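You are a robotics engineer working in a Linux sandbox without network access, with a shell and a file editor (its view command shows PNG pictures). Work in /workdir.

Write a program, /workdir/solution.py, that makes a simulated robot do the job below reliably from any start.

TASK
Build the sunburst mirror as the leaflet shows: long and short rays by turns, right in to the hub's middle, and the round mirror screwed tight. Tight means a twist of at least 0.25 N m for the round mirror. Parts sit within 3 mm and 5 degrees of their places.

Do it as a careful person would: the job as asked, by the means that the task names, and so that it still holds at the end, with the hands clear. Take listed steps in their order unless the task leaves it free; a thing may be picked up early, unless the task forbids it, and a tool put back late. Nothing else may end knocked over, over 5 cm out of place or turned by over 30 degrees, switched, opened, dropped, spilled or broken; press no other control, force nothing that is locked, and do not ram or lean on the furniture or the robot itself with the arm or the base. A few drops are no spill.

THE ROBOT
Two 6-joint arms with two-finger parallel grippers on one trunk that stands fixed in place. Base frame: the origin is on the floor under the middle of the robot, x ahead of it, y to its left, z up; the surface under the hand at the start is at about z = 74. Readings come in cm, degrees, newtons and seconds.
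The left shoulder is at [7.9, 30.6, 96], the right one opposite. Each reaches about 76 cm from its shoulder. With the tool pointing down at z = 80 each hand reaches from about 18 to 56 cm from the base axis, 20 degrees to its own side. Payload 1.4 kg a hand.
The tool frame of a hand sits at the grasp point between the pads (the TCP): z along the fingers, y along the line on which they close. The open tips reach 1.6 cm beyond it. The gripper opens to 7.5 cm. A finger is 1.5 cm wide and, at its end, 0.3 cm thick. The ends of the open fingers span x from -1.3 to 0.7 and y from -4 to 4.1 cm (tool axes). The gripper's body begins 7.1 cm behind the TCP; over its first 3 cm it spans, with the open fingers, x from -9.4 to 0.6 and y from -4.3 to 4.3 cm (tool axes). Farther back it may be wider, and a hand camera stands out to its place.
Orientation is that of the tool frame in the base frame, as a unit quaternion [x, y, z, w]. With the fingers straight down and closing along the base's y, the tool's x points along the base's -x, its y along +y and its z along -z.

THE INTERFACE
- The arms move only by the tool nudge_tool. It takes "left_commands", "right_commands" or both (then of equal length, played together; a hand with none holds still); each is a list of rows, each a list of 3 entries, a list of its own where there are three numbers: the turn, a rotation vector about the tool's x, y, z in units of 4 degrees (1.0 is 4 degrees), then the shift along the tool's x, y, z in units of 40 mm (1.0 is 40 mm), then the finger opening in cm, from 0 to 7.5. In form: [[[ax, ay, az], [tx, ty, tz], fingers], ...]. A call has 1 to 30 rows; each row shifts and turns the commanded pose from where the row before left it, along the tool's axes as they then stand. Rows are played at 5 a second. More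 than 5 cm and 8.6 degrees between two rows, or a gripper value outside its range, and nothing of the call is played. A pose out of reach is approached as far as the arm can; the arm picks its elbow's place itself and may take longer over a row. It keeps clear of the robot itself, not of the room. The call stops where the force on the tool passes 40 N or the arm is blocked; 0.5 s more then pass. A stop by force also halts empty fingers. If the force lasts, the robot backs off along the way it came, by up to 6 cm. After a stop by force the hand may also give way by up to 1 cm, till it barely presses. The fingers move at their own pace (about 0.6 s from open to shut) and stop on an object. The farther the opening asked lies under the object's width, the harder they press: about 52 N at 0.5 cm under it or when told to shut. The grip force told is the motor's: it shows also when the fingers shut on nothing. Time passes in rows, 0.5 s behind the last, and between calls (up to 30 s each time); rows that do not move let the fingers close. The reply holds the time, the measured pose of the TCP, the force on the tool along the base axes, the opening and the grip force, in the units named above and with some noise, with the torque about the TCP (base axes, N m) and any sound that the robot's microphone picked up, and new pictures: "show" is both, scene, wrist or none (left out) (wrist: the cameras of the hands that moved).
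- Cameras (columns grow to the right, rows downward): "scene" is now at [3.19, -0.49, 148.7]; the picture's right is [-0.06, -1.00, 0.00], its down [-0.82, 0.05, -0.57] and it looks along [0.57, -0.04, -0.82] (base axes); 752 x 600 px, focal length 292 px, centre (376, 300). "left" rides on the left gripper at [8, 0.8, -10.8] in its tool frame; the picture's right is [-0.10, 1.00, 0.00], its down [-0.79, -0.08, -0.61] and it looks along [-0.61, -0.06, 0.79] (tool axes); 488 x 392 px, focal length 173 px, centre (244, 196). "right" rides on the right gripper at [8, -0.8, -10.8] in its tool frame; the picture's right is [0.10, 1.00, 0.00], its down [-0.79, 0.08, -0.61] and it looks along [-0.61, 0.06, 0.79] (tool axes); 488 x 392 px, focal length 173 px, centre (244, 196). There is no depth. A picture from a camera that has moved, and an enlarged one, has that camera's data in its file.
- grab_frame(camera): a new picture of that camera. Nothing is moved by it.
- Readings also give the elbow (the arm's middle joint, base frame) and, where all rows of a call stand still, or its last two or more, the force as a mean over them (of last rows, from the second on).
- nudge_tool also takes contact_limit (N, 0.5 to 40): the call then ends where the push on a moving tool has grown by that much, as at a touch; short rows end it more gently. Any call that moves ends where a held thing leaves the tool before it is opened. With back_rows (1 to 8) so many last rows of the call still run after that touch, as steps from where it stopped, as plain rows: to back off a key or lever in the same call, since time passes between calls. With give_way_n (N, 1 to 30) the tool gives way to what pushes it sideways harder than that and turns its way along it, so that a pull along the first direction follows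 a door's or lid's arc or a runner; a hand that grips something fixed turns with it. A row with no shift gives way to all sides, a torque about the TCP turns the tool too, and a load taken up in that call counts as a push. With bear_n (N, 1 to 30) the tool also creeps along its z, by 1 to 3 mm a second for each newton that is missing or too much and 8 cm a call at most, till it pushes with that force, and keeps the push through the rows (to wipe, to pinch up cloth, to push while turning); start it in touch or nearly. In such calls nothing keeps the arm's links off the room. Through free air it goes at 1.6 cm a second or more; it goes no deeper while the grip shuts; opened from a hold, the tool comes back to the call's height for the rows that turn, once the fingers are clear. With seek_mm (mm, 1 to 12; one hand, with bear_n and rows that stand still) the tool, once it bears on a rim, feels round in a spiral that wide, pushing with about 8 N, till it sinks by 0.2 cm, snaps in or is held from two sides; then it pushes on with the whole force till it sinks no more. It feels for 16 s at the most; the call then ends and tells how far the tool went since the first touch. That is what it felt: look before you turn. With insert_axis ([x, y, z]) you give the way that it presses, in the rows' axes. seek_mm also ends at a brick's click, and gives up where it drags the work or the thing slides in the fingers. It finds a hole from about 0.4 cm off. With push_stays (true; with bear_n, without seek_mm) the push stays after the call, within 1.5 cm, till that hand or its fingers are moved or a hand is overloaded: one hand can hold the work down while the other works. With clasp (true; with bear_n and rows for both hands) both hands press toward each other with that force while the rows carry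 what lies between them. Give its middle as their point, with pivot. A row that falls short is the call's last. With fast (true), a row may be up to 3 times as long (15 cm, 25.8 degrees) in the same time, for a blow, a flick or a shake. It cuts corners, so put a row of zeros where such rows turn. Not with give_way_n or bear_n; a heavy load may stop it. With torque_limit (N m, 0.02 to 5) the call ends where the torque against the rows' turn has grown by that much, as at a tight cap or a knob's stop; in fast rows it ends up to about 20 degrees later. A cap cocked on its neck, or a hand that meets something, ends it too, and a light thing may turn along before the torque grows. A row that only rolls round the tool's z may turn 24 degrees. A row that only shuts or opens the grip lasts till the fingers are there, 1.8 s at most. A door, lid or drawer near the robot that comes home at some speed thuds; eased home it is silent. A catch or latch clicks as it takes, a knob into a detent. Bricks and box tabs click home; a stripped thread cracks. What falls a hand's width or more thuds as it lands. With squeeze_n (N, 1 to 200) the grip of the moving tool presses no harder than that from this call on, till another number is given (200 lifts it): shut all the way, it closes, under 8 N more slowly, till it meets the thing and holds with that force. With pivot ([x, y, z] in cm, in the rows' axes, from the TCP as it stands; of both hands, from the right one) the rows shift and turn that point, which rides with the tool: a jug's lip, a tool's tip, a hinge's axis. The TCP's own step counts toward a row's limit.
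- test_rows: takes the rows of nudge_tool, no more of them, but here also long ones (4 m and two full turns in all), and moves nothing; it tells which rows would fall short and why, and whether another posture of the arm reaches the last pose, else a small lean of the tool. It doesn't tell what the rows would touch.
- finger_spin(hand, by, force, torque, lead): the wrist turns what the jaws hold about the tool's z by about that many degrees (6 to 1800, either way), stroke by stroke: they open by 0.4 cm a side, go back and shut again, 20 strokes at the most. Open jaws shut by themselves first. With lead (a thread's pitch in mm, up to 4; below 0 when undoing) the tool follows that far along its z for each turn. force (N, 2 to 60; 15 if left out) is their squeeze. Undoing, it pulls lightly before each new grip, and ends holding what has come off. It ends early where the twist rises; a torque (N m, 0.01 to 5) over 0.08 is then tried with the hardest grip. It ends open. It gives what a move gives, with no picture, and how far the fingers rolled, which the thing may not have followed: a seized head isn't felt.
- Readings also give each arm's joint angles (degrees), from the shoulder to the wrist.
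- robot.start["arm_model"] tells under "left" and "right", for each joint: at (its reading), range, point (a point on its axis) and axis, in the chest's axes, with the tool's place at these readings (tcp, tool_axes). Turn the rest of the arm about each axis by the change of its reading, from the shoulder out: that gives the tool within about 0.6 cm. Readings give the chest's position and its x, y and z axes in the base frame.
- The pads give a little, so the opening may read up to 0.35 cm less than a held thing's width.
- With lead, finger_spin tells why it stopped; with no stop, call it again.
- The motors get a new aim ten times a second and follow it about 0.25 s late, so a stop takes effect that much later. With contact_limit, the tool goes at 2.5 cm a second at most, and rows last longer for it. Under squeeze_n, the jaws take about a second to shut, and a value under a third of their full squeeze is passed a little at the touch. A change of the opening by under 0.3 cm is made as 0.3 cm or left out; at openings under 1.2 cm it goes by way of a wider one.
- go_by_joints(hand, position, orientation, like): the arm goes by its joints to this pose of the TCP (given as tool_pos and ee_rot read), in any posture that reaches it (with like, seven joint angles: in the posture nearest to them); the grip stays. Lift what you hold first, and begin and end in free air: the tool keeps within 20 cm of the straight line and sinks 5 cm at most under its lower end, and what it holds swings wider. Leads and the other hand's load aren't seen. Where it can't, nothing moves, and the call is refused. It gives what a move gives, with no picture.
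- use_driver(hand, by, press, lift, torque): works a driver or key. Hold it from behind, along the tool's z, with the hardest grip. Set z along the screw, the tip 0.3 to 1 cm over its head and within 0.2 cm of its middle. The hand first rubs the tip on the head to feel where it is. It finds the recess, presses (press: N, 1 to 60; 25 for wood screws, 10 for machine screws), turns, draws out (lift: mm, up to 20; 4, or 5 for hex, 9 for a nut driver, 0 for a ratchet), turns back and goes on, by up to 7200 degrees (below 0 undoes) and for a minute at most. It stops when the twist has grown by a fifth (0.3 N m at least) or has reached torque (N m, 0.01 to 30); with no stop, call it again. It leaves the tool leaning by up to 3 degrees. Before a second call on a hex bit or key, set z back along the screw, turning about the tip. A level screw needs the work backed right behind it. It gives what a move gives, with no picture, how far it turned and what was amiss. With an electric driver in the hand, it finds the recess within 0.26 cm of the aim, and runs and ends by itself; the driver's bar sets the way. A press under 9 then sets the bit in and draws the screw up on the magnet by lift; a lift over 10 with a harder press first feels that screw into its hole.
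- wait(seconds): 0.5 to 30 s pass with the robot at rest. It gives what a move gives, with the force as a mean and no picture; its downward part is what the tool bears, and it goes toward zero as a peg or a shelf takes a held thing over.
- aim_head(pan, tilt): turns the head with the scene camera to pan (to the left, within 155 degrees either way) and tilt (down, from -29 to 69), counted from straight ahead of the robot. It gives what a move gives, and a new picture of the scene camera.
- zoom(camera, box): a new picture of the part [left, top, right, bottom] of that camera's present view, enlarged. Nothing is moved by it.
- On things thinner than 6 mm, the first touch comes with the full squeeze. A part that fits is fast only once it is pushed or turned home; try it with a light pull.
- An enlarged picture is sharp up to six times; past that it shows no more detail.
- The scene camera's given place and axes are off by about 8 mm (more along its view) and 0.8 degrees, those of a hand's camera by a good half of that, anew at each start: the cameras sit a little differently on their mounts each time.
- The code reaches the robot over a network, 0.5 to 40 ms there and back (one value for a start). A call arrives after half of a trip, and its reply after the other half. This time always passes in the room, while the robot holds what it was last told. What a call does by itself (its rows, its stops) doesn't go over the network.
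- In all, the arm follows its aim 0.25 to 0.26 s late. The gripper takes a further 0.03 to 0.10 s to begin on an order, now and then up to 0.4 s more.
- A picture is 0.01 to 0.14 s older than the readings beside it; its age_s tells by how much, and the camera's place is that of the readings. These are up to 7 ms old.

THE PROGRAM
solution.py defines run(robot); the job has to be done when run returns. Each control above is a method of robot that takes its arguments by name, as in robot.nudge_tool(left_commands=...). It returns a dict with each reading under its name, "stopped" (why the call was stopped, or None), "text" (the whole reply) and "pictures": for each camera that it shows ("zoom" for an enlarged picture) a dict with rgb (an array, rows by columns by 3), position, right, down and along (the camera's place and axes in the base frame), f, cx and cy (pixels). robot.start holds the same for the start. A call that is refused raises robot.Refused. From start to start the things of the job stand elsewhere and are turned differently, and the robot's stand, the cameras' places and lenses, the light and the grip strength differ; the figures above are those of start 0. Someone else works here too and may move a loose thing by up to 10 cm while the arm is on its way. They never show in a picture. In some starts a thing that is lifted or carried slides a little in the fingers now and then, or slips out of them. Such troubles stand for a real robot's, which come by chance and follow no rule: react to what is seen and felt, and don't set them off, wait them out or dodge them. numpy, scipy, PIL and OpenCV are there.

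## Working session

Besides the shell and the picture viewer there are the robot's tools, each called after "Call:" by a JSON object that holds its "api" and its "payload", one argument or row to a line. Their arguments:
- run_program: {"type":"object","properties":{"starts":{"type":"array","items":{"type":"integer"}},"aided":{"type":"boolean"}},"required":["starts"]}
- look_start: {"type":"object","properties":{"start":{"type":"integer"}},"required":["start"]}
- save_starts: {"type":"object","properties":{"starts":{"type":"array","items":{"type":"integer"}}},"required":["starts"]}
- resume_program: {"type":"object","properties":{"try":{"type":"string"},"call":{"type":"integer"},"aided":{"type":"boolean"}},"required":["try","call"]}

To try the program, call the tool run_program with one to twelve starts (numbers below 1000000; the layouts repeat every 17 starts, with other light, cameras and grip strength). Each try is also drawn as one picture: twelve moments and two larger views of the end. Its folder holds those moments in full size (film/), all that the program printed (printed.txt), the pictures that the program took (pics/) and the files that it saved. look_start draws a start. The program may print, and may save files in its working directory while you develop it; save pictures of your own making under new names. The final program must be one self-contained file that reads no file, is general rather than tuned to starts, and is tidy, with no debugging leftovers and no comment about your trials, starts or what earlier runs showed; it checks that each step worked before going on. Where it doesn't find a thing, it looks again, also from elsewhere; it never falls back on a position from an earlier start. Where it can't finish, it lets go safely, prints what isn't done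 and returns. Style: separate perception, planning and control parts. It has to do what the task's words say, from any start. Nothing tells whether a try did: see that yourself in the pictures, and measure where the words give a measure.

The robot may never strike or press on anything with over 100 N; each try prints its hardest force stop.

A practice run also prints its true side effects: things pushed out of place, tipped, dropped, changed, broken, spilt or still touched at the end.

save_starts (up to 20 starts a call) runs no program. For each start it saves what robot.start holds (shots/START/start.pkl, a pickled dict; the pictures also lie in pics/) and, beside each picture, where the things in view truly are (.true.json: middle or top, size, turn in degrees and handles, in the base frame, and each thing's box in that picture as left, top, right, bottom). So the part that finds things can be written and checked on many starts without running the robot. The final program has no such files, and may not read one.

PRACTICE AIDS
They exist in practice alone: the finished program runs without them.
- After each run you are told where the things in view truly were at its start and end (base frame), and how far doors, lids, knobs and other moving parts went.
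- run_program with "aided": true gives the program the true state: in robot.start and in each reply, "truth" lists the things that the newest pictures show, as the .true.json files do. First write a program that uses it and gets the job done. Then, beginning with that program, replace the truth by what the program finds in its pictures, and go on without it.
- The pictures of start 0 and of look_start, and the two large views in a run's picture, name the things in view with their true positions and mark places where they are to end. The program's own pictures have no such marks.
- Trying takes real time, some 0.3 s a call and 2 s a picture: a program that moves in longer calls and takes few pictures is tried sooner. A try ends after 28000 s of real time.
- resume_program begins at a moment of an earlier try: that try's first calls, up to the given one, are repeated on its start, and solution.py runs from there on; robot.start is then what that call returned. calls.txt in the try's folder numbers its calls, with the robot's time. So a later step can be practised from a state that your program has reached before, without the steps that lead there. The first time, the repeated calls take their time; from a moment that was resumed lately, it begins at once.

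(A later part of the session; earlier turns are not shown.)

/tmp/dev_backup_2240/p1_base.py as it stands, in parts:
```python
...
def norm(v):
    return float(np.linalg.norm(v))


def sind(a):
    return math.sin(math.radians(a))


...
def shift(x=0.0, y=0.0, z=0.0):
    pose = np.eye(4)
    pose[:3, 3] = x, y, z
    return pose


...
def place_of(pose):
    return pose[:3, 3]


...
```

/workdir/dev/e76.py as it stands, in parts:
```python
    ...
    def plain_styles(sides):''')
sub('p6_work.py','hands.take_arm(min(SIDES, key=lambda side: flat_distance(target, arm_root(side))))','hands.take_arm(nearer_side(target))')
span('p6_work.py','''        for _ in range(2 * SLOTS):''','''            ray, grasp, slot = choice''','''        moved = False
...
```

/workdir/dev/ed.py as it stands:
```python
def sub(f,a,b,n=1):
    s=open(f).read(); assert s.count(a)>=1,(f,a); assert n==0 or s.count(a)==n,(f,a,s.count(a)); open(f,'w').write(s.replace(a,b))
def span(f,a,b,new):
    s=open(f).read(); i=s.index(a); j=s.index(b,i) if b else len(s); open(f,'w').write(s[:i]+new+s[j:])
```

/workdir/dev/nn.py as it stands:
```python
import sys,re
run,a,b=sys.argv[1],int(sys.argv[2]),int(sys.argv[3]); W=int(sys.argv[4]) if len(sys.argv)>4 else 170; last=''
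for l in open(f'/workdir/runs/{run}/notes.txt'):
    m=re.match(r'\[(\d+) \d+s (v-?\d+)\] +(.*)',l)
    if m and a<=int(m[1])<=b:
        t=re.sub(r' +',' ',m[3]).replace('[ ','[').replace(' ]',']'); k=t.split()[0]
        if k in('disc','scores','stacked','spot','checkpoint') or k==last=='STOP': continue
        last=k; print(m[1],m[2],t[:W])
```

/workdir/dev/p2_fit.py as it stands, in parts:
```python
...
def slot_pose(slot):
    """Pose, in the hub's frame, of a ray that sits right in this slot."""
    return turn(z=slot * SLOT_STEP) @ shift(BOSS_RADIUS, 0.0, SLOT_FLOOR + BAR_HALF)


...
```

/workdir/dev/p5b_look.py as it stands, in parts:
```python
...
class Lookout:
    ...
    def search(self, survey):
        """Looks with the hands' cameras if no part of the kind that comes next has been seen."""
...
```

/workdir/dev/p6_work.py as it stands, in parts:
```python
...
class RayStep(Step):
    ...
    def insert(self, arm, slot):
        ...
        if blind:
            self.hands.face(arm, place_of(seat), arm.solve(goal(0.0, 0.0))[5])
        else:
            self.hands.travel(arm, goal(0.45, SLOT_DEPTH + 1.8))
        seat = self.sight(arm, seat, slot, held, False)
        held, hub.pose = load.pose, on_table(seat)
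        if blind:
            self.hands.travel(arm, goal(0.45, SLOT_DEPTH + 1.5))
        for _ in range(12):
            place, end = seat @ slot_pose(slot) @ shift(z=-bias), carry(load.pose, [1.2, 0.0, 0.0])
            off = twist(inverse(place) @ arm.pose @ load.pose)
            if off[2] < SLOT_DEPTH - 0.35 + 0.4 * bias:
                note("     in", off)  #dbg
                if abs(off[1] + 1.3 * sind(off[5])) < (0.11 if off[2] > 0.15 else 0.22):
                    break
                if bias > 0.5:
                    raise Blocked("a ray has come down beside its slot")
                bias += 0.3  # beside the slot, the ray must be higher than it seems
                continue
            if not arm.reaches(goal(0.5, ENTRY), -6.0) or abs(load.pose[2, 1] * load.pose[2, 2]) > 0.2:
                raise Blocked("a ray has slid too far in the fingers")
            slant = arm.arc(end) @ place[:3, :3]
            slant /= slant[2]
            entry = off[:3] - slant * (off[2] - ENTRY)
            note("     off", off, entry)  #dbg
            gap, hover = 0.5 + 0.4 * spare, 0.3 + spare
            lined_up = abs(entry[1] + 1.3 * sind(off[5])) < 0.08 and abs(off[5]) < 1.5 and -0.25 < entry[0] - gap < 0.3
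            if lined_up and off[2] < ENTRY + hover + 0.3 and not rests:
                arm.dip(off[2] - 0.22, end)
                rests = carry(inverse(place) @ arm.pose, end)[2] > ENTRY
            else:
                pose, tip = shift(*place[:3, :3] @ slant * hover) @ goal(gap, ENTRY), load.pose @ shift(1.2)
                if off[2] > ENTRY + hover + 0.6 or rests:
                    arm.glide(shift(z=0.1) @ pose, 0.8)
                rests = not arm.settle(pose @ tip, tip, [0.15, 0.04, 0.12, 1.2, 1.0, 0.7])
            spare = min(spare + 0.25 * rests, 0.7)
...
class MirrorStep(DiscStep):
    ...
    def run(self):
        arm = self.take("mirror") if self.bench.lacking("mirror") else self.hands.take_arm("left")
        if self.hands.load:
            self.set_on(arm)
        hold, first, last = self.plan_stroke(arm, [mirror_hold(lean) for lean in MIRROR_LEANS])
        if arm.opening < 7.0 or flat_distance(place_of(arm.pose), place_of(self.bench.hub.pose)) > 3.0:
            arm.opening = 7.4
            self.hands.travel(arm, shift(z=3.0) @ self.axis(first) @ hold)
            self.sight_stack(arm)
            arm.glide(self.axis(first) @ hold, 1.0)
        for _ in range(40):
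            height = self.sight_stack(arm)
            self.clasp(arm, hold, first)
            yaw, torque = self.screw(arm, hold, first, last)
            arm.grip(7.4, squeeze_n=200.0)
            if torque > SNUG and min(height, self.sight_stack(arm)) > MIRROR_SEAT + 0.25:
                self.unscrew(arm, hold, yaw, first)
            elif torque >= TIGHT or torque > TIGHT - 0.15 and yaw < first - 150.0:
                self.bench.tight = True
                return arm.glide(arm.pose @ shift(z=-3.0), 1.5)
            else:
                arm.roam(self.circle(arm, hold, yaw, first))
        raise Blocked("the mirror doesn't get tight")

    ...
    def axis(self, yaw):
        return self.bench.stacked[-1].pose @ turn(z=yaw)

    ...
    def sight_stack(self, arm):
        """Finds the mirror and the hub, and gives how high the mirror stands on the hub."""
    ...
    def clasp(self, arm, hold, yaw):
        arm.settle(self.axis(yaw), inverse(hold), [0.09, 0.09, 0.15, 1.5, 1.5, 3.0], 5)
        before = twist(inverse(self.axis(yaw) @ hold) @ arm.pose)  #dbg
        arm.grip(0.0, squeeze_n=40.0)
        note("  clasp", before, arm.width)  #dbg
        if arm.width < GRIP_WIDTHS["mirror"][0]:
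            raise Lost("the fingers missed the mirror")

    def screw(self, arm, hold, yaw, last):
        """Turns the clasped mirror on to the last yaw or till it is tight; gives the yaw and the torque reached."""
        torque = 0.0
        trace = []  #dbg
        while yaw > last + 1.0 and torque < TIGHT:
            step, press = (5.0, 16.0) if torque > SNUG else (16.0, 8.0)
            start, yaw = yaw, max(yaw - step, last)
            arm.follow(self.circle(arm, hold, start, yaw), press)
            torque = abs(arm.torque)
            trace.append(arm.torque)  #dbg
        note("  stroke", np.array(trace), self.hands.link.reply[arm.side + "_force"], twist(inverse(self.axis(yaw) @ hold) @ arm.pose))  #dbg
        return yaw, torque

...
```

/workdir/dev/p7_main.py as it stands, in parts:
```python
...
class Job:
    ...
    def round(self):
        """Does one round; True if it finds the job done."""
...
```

```bash
cd /workdir/dev; cat x_dbg.py build.sh; cat p5_job.py
```

```text
import pickle, base64, zlib
np.set_printoptions(precision=2,suppress=True,linewidth=220)
LOG=[]; TRUTH=[]; NOTES=[]; VIEWS=[]; CTX={}
def note(*a):
    l=CTX.get('link'); NOTES.append((f"[{l.calls} {l.reply['time_s']:.0f}s v{len(VIEWS)-1}] " if l else '')+' '.join(f'{x:.2f}' if isinstance(x,float) else str(x) for x in a))
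    open('notes.txt','a').write(NOTES[-1]+'\n')
def keep(name,obj): pickle.dump(obj,open(name+'.pkl','wb'))
def keep_view(arm,view,picture):
    d=dict(f=view.f,cx=picture['cx'],cy=picture['cy'],pose=view.pose,truth=list(TRUTH),jpg=cv2.imencode('.png',view.rgb[...,::-1])[1])
    if arm is not None: d.update(side=arm.side,q=arm.joints,tool=arm.pose,w=arm.width)
    view.rec=d; keep(f'v{len(VIEWS):03d}',d); VIEWS.append(1)
def checkpoint(name,obj):
    l=CTX['link']; r,p=l.robot,l.reply; l.robot=l.reply=None; open(f'cp_{name}.pkl','wb').write(zlib.compress(pickle.dumps(obj))); l.robot,l.reply=r,p; note('checkpoint',name)
import sys, types
__name__='sol'; sys.modules['sol']=types.ModuleType('sol'); sys.modules['sol'].__getattr__=lambda n,g=globals(): g[n] if n in g else (_ for _ in ()).throw(AttributeError(n))
CP=None
def restore(robot):
    if CP is None: return None
    obj,n=pickle.loads(zlib.decompress(base64.b64decode(CP))),0
    link=obj.hands.link; link.robot=robot; link.reply=robot.start; CTX['link']=link; return obj
def report():
    h=[t for t in TRUTH if 'hub' in t['name']]
    if h:
        h=h[0]; R=[(flat_distance(t['centre'],h['centre'])-RAY_LENGTH[t['name'].split()[0]]/2-BOSS_RADIUS,t['centre'][2],t['tilt'],bearing(np.subtract(t['centre'],h['centre']))) for t in TRUTH if 'ray' in t['name'] and flat_distance(t['centre'],h['centre'])<12]
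        note('TRUE hub',h['centre'],h['yaw'],'gaps',' '.join(f'{b:.0f}:{a:.2f}'+(f'/{z}/{t}' if (z,t%90)!=(75.2,0) else '') for a,z,t,b in R))
def audit(bench):
    report()

def amend_view(view,**k): view.rec.update(k); keep(f'v{len(VIEWS)-1:03d}',view.rec)
def truth_near(kind,pose):
    T=[t for t in TRUTH if t['name'].startswith(kind) and 'centre' in t]
    if kind not in RAYS or not T: return ''
    m=carry(pose,[RAY_LENGTH[kind]/2,0,0]); t=min(T,key=lambda t:flat_distance(t['centre'],m)); return 'true tilt %d dz %.2f'%(t['tilt'],m[2]-t['centre'][2])

def run_dbg(robot):
    try: (restore(robot) or Job(robot)).run()
    finally: keep("log", LOG)
#!/bin/bash
# [CP=run/cp_name] build.sh [tail.py]  -> dev solution
cd /workdir/dev; cat p1_base.py x_dbg.py $(ls p[2-9]*.py) "$@" > ../solution.py
[ -n "$CP" ] && python -c "
import base64;print('CP=%r'%base64.b64encode(open('/workdir/runs/$CP.pkl','rb').read()).decode())" >> ../solution.py
python -m py_compile ../solution.py
# ---------------------------------------------------------------------------
# Control: moves that all steps share
# ---------------------------------------------------------------------------

SQUARE_GRIP = 1.2
GRIP_WIDTHS = {"long": (0.8, 1.9), "short": (0.8, 1.9), "plate": (0.6, 1.6), "mirror": (5.2, 6.2)}


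class Lost(Exception):
    """A part isn't where it was expected."""


class Hands:
    """Both arms, one at work at a time, and the part that is held, with its pose in the tool's frame."""

    def __init__(self, robot):
        self.link = Link(robot)
        CTX['link'] = self.link  #dbg
        self.calibration = Calibration({
            side: inverse(tool_pose(side, read_joints(side, robot.start))) @ camera_pose(robot.start["pictures"][side])
            for side in SIDES})
        self.arms = {side: Arm(self.link, side, self.calibration) for side in SIDES}
        self.head = Head(self.link, self.calibration)
        self.bench = Bench()
        self.planner = Planner(self.calibration, self.bench)
        self.active, self.load = None, None

    @staticmethod
    def rest(side):
        return arm_joints(side, shift(14.0, 57.0 * SIDES[side], 100.0) @ turn(z=75.0 * SIDES[side]) @ DOWN)

    def park(self, arm):
        if np.abs(arm.joints - self.rest(arm.side)).max() > 5.0:
            self.go(arm, self.rest(arm.side))

    def take_arm(self, side):
        for other in self.arms.values():
            if other.side != side:
                self.park(other)
        self.active = self.arms[side]
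        return self.active

    def clear(self):
        """Lays down or lets go what is held, and takes both hands out of the way."""
        arm = self.active
        if self.load and arm.width > GRIP_WIDTHS[self.load.kind][0]:
            arm.follow(swing_path(arm.side, arm.joints, raised(arm.joints, 2.5), 1.0))
            self.lay_down(arm)
        elif arm and arm.opening == 0.0:
            self.release(arm)
        for arm in self.arms.values():
            self.park(arm)

    def body(self, arm):
        """Points on the hand and on what it holds."""
        held = [carry(self.load.pose, self.load.model.hull)] if self.load else []
        return np.concatenate([hand_points(max(arm.opening, arm.width))] + held)

    def go(self, arm, joints):
        """Takes the arm to these joints, with room for a held part to slide lower."""
        body = self.body(arm)
        body = np.r_[body, body + [0.0, 0.0, 1.0]] if self.load else body
        path = self.planner.route(arm.side, arm.joints, joints, body)
        if path is None:
            raise Blocked("no free way")
        arm.roam(path)

    def travel(self, arm, pose):
        joints = arm.solve(pose)
        if joint_room(joints) < -8.0:
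            raise Blocked("out of reach")
        self.go(arm, joints)

    def face(self, arm, target, roll, distances=(18.0, 22.0, 27.0)):
        """Brings the hand's camera over the target, with about this roll of the wrist."""
        roll = float(np.clip(roll, -100.0, 100.0))
        for distance, share in itertools.product(distances, (1.0, 0.6, 0.0)):
            pose = self.planner.viewpoint(arm.side, target, self.body(arm), roll * share, distance)
            if pose is not None:
                return self.travel(arm, pose)
        raise Blocked("no place to look from")

    def sight(self, arm, part):
        """Finds a loose part with the hand's camera. If it seems a little sunk, the arm errs: gives that shift."""
        view = arm.look(outline_points(part, 1.8))
        amend_view(view, guess=part.pose, kind=part.kind)  #dbg
        floor = Relief(self.bench.floor, [], -1.0)
        fit = locate_ray(view, part, floor) if part.kind in RAYS else locate_disc(view, part)
        note("  see", twist(inverse(part.pose) @ fit.pose), fit.support, fit.count, "pitch %.1f" % -math.degrees(math.asin(fit.pose[2, 0])), truth_near(part.kind, fit.pose))  #dbg
        part.exact = fit.support > 0.55 and fit.count >= 25
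        if not part.exact:
            raise Lost(f"a {NAMES[part.kind]} isn't where it was seen")
        hull = carry(fit.pose, part.model.hull)
        rises = hull[:, 2] - carry(part.pose, part.model.hull)[:, 2]
        alike = part.kind in RAYS and np.ptp(rises) < 0.4 and rises.mean() > -0.6
        error = shift(z=np.clip(min(floor.clearance(hull), rises.mean() * alike), -0.7, 0.0))
        part.pose = inverse(error) @ fit.pose
        return error

    def hover(self, arm, part, grasp):
        """Goes over the part and finds it; gives the grasp as it suits then, and the arm's error."""
        for _ in range(3):
            arm.opening, above = grasp.opening, grasp.pose(part) @ shift(z=-4.0)
            self.travel(arm, above)
            note(part.kind, place_of(part.pose), grasp.style, grasp.sway, grasp.yaw, grasp.opening, grasp.cost)  #dbg
            error = self.sight(arm, part)
            grasp = self.planner.grasp_again(part, grasp)
            if grasp is None:
                raise Blocked(f"a {NAMES[part.kind]} can't be taken as planned")
            off = twist(inverse(above) @ grasp.pose(part) @ shift(z=-4.0))
            if norm(off[:3]) < 1.3 and norm(off[3:]) < 12.0:
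                return grasp, error
        raise Lost(f"a {NAMES[part.kind]} doesn't stay where it is seen")

    def pick(self, part, grasp):
        arm = self.take_arm(grasp.side)
        part.tried.append(grasp.style)
        grasp, error = self.hover(arm, part, grasp)
        arm.opening, pose = grasp.opening, error @ grasp.pose(part)
        arm.glide(pose @ shift(z=-2.5), 1.0)
        arm.glide(pose, 1.0)
        arm.settle(pose @ shift(*PINCH), shift(*PINCH), COARSE * (1.0 if part.kind in RAYS else 0.7))
        arm.grip(0.0)
        note("  width", arm.width, twist(inverse(pose) @ arm.pose), grasp.sway, grasp.opening, grasp.cost)  #dbg
        held = inverse(grasp.hold)
        if part.kind in RAYS:
            slid = twist(grasp.hold @ inverse(arm.pose) @ error @ part.pose)[:3] * [1, 0, 1]
            roll = wrap(roll_of(part.pose) - grasp.sway, 90.0) if arm.width > SQUARE_GRIP else 0.0
            held = held @ shift(*slid) @ turn(x=roll)
        least, most = GRIP_WIDTHS[part.kind]
        part.exact = False
        if not least < arm.width < most:
            raise Lost(f"the fingers missed a {NAMES[part.kind]}")
        self.bench.take(part)
        self.load, self.planner.daring = Part(part.kind, held), 0.0
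        arm.glide(arm.pose @ shift(z=-2.5), 1.0)
        self.check_load(arm)
        return arm

    def check_load(self, arm):
        if arm.width < GRIP_WIDTHS[self.load.kind][0]:
            raise Lost(f"a {NAMES[self.load.kind]} slipped from the fingers")

    def release(self, arm, spare=1.3):
        """Opens the fingers by so much and draws the hand back along them."""
        arm.grip(min(arm.width + spare, 7.4))
        self.load = None
        arm.glide(arm.pose @ shift(z=-3.0), 1.5)

    def set_down_here(self, arm):
        room = self.planner.relief().clearance(carry(arm.pose, self.body(arm)))
        arm.glide(shift(z=-max(room - 0.2, 0.0)) @ arm.pose, 1.0)
        self.release(arm)

    def lay_down(self, arm):
        """Lays the held part on free ground."""
        kind, place = self.load.kind, self.planner.resting_place(arm.side, self.load)
        if place is None:
            self.set_down_here(arm)
            raise Blocked(f"no room to lay a {NAMES[kind]} down")
        tool, pose = place
        note("  lay", kind, twist(pose), tilt_of(tool))  #dbg
        self.travel(arm, shift(z=2.5) @ tool)
        self.check_load(arm)
        arm.glide(tool, 0.8)
        self.release(arm, 1.5)
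        self.bench.loose.append(Part(kind, pose))

    def move_aside(self, parts):
        """Brings one of these parts to where it is out of the way and easy to take."""
        choice = self.planner.easiest_grasp(parts)
        part, grasp = choice or (min(parts, key=lambda part: len(part.tried)), None)
        if grasp is None or grasp.cost > 16.0 and ("rake",) not in part.tried and self.planner.rake(part):
            self.rake(part)
        else:
            self.lay_down(self.pick(part, grasp))

    def rake(self, part):
        """Draws a part that can't be taken where it lies nearer, with the shut fingers."""
        part.tried.append(("rake",))
        plan = self.planner.rake(part)
        if plan is None:
            self.planner.daring, part.exact = min(self.planner.daring + 0.5, 1.0), False
            raise Blocked(f"a {NAMES[part.kind]} lies where it can't be taken")
        side, first, last = plan
        arm, seen = self.take_arm(side), carry(part.pose, part.model.balance)
        note("rake", part.kind, seen, side, twist(first), tilt_of(first), twist(last), tilt_of(last))  #dbg
        arm.opening = 0.0
        self.travel(arm, shift(z=3.0) @ first)
        error = self.sight(arm, part)
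        error = error @ shift(*carry(part.pose, part.model.balance) - seen)
        arm.glide(error @ first, 1.0)
        arm.settle(error @ first @ shift(*RAKE_TIP), shift(*RAKE_TIP), 1.5 * COARSE)
        arm.glide(error @ last, 0.8, RAKE_TIP)
        arm.glide(shift(z=3.0) @ arm.pose, 1.0)
        arm.opening, part.exact = 3.0, False
        raise Lost(f"a {NAMES[part.kind]} had to be drawn nearer")
```

```bash
cd /workdir/dev; cat > t81.py <<'E'
import glob,re,sys,pickle,numpy as np
for r in sys.argv[1:]:
    d='/workdir/runs/'+r
    L=open(d+'/notes.txt').read().splitlines()
    i=max(k for k,l in enumerate(L) if '] mirror [' in l)
    v0=int(re.search(r' v(\d+)\]',L[i]).group(1))
    first=[int(re.search(r' v(\d+)\]',l).group(1)) for l in L[i:] if '   see' in l and 'hub' in l][0]
    out=[]
    for f in sorted(glob.glob(d+'/v*.pkl'))[v0:]:
        t=[x for x in pickle.load(open(f,'rb'))['truth'] if 'hub' in x['name']]
        n=int(f[-7:-4])
        if t:
            c=np.array(t[0]['centre'][:2])
            if not out: c0=c
            out.append(('|' if n==first else '')+'%d,%d'%tuple(np.round(10*(c-c0))))
    print(r,' '.join(out))
E
python3 t81.py 038_start10 038_start9 040_start5 041_start27 043_start47 044_start48 044_start55 044_start57 044_start58; awk -F'[][ ]' '$2>=647 && $2<=668' ../runs/044_start48/notes.txt | cut -c1-200
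```

```text
038_start10 0,0 0,0 0,0 0,0 0,0 0,0 |0,0 -1,0 -1,-1 -1,-1 -1,-2 -2,-2 -2,-3 -3,-3 -3,-3 -3,-3 -3,-3 -3,-3 -3,-3
038_start9 0,0 0,0 0,0 0,0 0,0 |0,-1 -1,-1 -1,-1 -2,-2 -3,-3 -3,-4 -3,-4 -5,-5 -5,-5 -5,-5 -5,-5 -5,-5 -5,-5
040_start5 0,0 0,0 0,0 0,0 -1,0 |-2,-1 -2,0 -3,-1 -4,-1 -5,-1 -6,-1 -7,-1 -7,-1 -7,-1 -7,-1 -7,-1 -7,-1 -7,-1
041_start27 0,0 0,0 0,0 0,0 0,0 0,0 |-1,-1 -1,-1 -1,-2 -2,-2 -2,-3 -2,-3 -2,-4 -3,-5 -3,-5 -3,-5 -3,-5 -3,-5 -3,-5 -3,-5
043_start47 0,0 0,0 0,0 -2,1 -2,1 -2,1 |-2,1 -3,1 -3,1 -3,1 -3,1 -4,1 -4,1 -4,1 -4,1 -4,1 -4,1 -4,1 -4,1 -4,1
044_start48 0,0 0,0 0,0 0,0 0,0 |-2,-1 -3,-1 -4,-2 -5,-2 -5,-2 -5,-3 -6,-3 -7,-4 -7,-4 -7,-4 -7,-4 -7,-4 -7,-4 -7,-4
044_start55 0,0 0,0 0,0 0,0 0,0 |-1,0 -1,2 -2,2 -2,2 -2,1 -3,1 -3,0 -4,0 -4,0 -4,0 -4,0 -4,0 -4,0 -4,0 -4,0
044_start57 0,0 0,0 0,0 0,0 0,0 -1,0 |-1,0 -1,0 -2,0 -2,0 -2,-1 -2,-1 -3,-1 -3,-2 -3,-2 -3,-2 -3,-2 -3,-2 -3,-2 -3,-2
044_start58 0,0 0,0 0,0 0,0 0,0 0,0 |-1,0 -1,0 -2,0 -2,-1 -2,-1 -2,-1 -2,-1 -3,-1 -3,-1 -3,-1 -3,-1 -3,-1 -3,-1 -3,-1
[647 1065s v179]   see [-0.49 -0.58  0.77 -1.25  0.78 -0.  ] 1.00 77 pitch -0.1 
[653 1072s v179]   width 5.68 [ 0.02 -0.1   0.03 -0.12  0.02  0.08] 0.00 7.40 9.73
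[656 1080s v180]    held [ 0.18 -0.01  0.1  -0.45 -0.58 -0.  ] 1.00 67 hub [-0.22 -0.04 -0.23  0.35  0.17 -0.08] 0.86 477
[656 1080s v180]      off [0.02 0.39 1.77] [-0.64  0.99 -0.1 ] 0.40
[661 1084s v181]    held [-0.01 -0.01  0.    0.01  0.12  0.  ] 0.95 64 hub [ 0.    0.07  0.03 -0.    0.03  0.05] 0.90 526
[661 1084s v181]      off [ 0.13 -0.17  0.27] [-0.01 -0.04 -0.1 ] 0.34
[663 1086s v182]    held [-0.09  0.01  0.15  0.   -1.4  -0.  ] 0.87 60 hub [-0.05  0.05 -0.02  0.16  0.15 -0.1 ] 0.91 509
[663 1086s v182]      off [-0.04 -0.03 -0.26] [ 0.02 -0.08 -0.1 ] 1.83
[668 1101s v183]    see [-0.02 -0.06  3.02 -0.74 -0.08] 0.87 hub [39.81 11.3  73.73  0.74  0.08  8.21] 0.95
```

```bash
cd /workdir/dev; python3 nn.py 044_start58 506 538 170 | grep -v -E ' seat |TRUE|check|held' | head -40; echo; python3 nn.py 044_start57 191 260 170 | grep -v -E ' seat |TRUE|check|held' | head -30
```

```text
506 v148 SLOT 12 short -42.71
508 v148 short [67.42 -39.03 74.56] ('right', False, 0.0, 0.0) -21.00 0.00 3.60 5.54
509 v149 see [-0.02 -0.12 -0.34 0.56 1.03 0.28] 0.89 94 pitch -3.8 true tilt 5 dz -0.48
513 v149 width 1.10 [-0.01 -0.38 -0.41 0.52 0.4 0.04] -21.00 3.60 10.35
517 v150 off [0.58 0.04 2.89 -0.05 -0.05 -0.43] [0.21 -0.89 0.74]
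523 v151 off [0.48 0.19 0.95 0.11 0.78 0.27] [0.44 0.09 0.74]
525 v152 off [0.56 0.18 0.94 0.16 0.57 0.3] [0.52 0.08 0.74]
526 v153 off [0.56 0.18 0.94 0.19 0.59 0.19] [0.52 0.08 0.74]
527 v154 off [0.56 0.18 0.94 0.21 0.22 0.22] [0.52 0.08 0.74]
528 v155 off [0.56 0.18 0.94 0.18 0.42 0.21] [0.52 0.08 0.74]
529 v156 off [0.56 0.18 0.94 0.19 0.42 0.19] [0.52 0.08 0.74]
530 v157 off [0.56 0.18 0.96 0.21 0.32 0.23] [0.52 0.07 0.74]
532 v158 in [0.41 -0.11 0.39 -0.75 0.92 0.1]
533 v158 end [-0.01 0.16 0.28 0.26 -0.37 -0.22]

191 v76 SLOT 9 long -138.61
192 v76 long [35.18 29.29 76.] ('left', False, 8.0, 0.0) 0.00 0.00 3.60 0.20
193 v77 see [-0.1 0.21 0.25 -0.49 0.82 0.27] 0.98 103 pitch 0.8 true tilt 0 dz 0.16
199 v77 width 1.09 [0.07 -0.09 -0.11 0.6 -0.18 0.12] 0.00 3.60 5.20
203 v78 off [0.29 -0.14 2.83 -0.2 0.42 0.46] [0.16 -1.24 0.74]
207 v79 off [0.55 0.21 1.05 0.2 0.4 -0.01] [0.53 0.03 0.74]
210 v79 RESTS 0.25
211 v80 off [0.49 0.26 1.08 -0.62 1.32 -0.17] [0.46 0.07 0.74]
215 v81 off [0.54 0.19 1.02 -0.31 0.5 -0.3] [0.52 0.03 0.74]
218 v81 RESTS 0.50
219 v82 off [0.48 0.24 1.05 -1.36 1.1 -0.34] [0.46 0.06 0.74]
223 v83 off [0.8 0.4 1.41 0.06 0.06 0.11] [0.76 0.03 0.74]
226 v83 RESTS 0.70
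227 v84 off [0.74 0.24 1.02 -1.54 0.97 -0.04] [0.72 0.09 0.74]
232 v85 off [0.87 0.5 1.66 -0.06 -0.54 0.12] [0.82 -0. 0.74]
234 v86 in [0.78 -0.01 0.13 -2.07 -0.17 0.43]
235 v86 end [-0.2 0.12 0.22 -0.17 0.19 0.01]
241 v87 SLOT 11 long -87.55
242 v87 long [52.78 29.29 76.] ('left', False, 0.0, 0.0) 0.00 0.00 2.60 1.00
243 v88 see [0.13 0.17 0.31 -0.81 0.91 -1.29] 0.98 103 pitch 0.9 true tilt 0 dz 0.22
249 v88 width 1.09 [0.05 -0.04 -0.15 0.13 -0.09 -0.11] 0.00 3.60 5.87
253 v89 off [0.55 0.01 2.65 -0.02 0.85 -0.01] [-0.17 -0.53 0.74]
259 v90 off [0.75 -0.03 0.97 -0.04 -0.21 -0.58] [0.65 -0.1 0.74]
```

```bash
cd /workdir/dev; cat > e80.py <<'E'
from ed import *
f='p6_work.py'
sub(f,'''        for _ in range(12):
            place, end = seat @ slot_pose(slot)''','''        for attempt in range(12):
            place, end = seat @ slot_pose(slot)''')
sub(f,'''            lined_up = abs(entry[1] + 1.3 * sind(off[5])) < 0.08 and abs(off[5]) < 1.5 and -0.25 < entry[0] - gap < 0.3
''','''            aside = abs(entry[1] + 1.3 * sind(off[5]))
            lined_up = aside < 0.075 + 0.005 * attempt and abs(off[5]) < 1.5 and -0.25 < entry[0] - gap < 0.3
''')
sub(f,'''        for _ in range(40):
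            height = self.sight_stack(arm)
            self.clasp(arm, hold, first)
''','''        home = None
        for _ in range(40):
            height = self.sight_stack(arm)
            home = place_of(self.axis(first)) if home is None else home
            self.clasp(arm, hold, first)
            self.steer_to(home)
''')
sub(f,'''    def screw(self, arm, hold, yaw, last):''','''    def steer_to(self, home):
        """Shifts the axis of the next stroke against the hub's creep, which would leave rays behind."""
        mirror = self.bench.stacked[-1]
        back = 1.5 * (home - place_of(mirror.pose))[:2]
        mirror.pose = shift(*back * 0.3 / max(norm(back), 0.3)) @ mirror.pose

    def screw(self, arm, hold, yaw, last):''')
E
python3 e80.py && ./build.sh && grep -n "def shift" -A6 p1_base.py
```

```text
48:def shift(x=0.0, y=0.0, z=0.0):
49-    pose = np.eye(4)
50-    pose[:3, 3] = x, y, z
51-    return pose
52-
53-
54-def turn(x=0.0, y=0.0, z=0.0):
```

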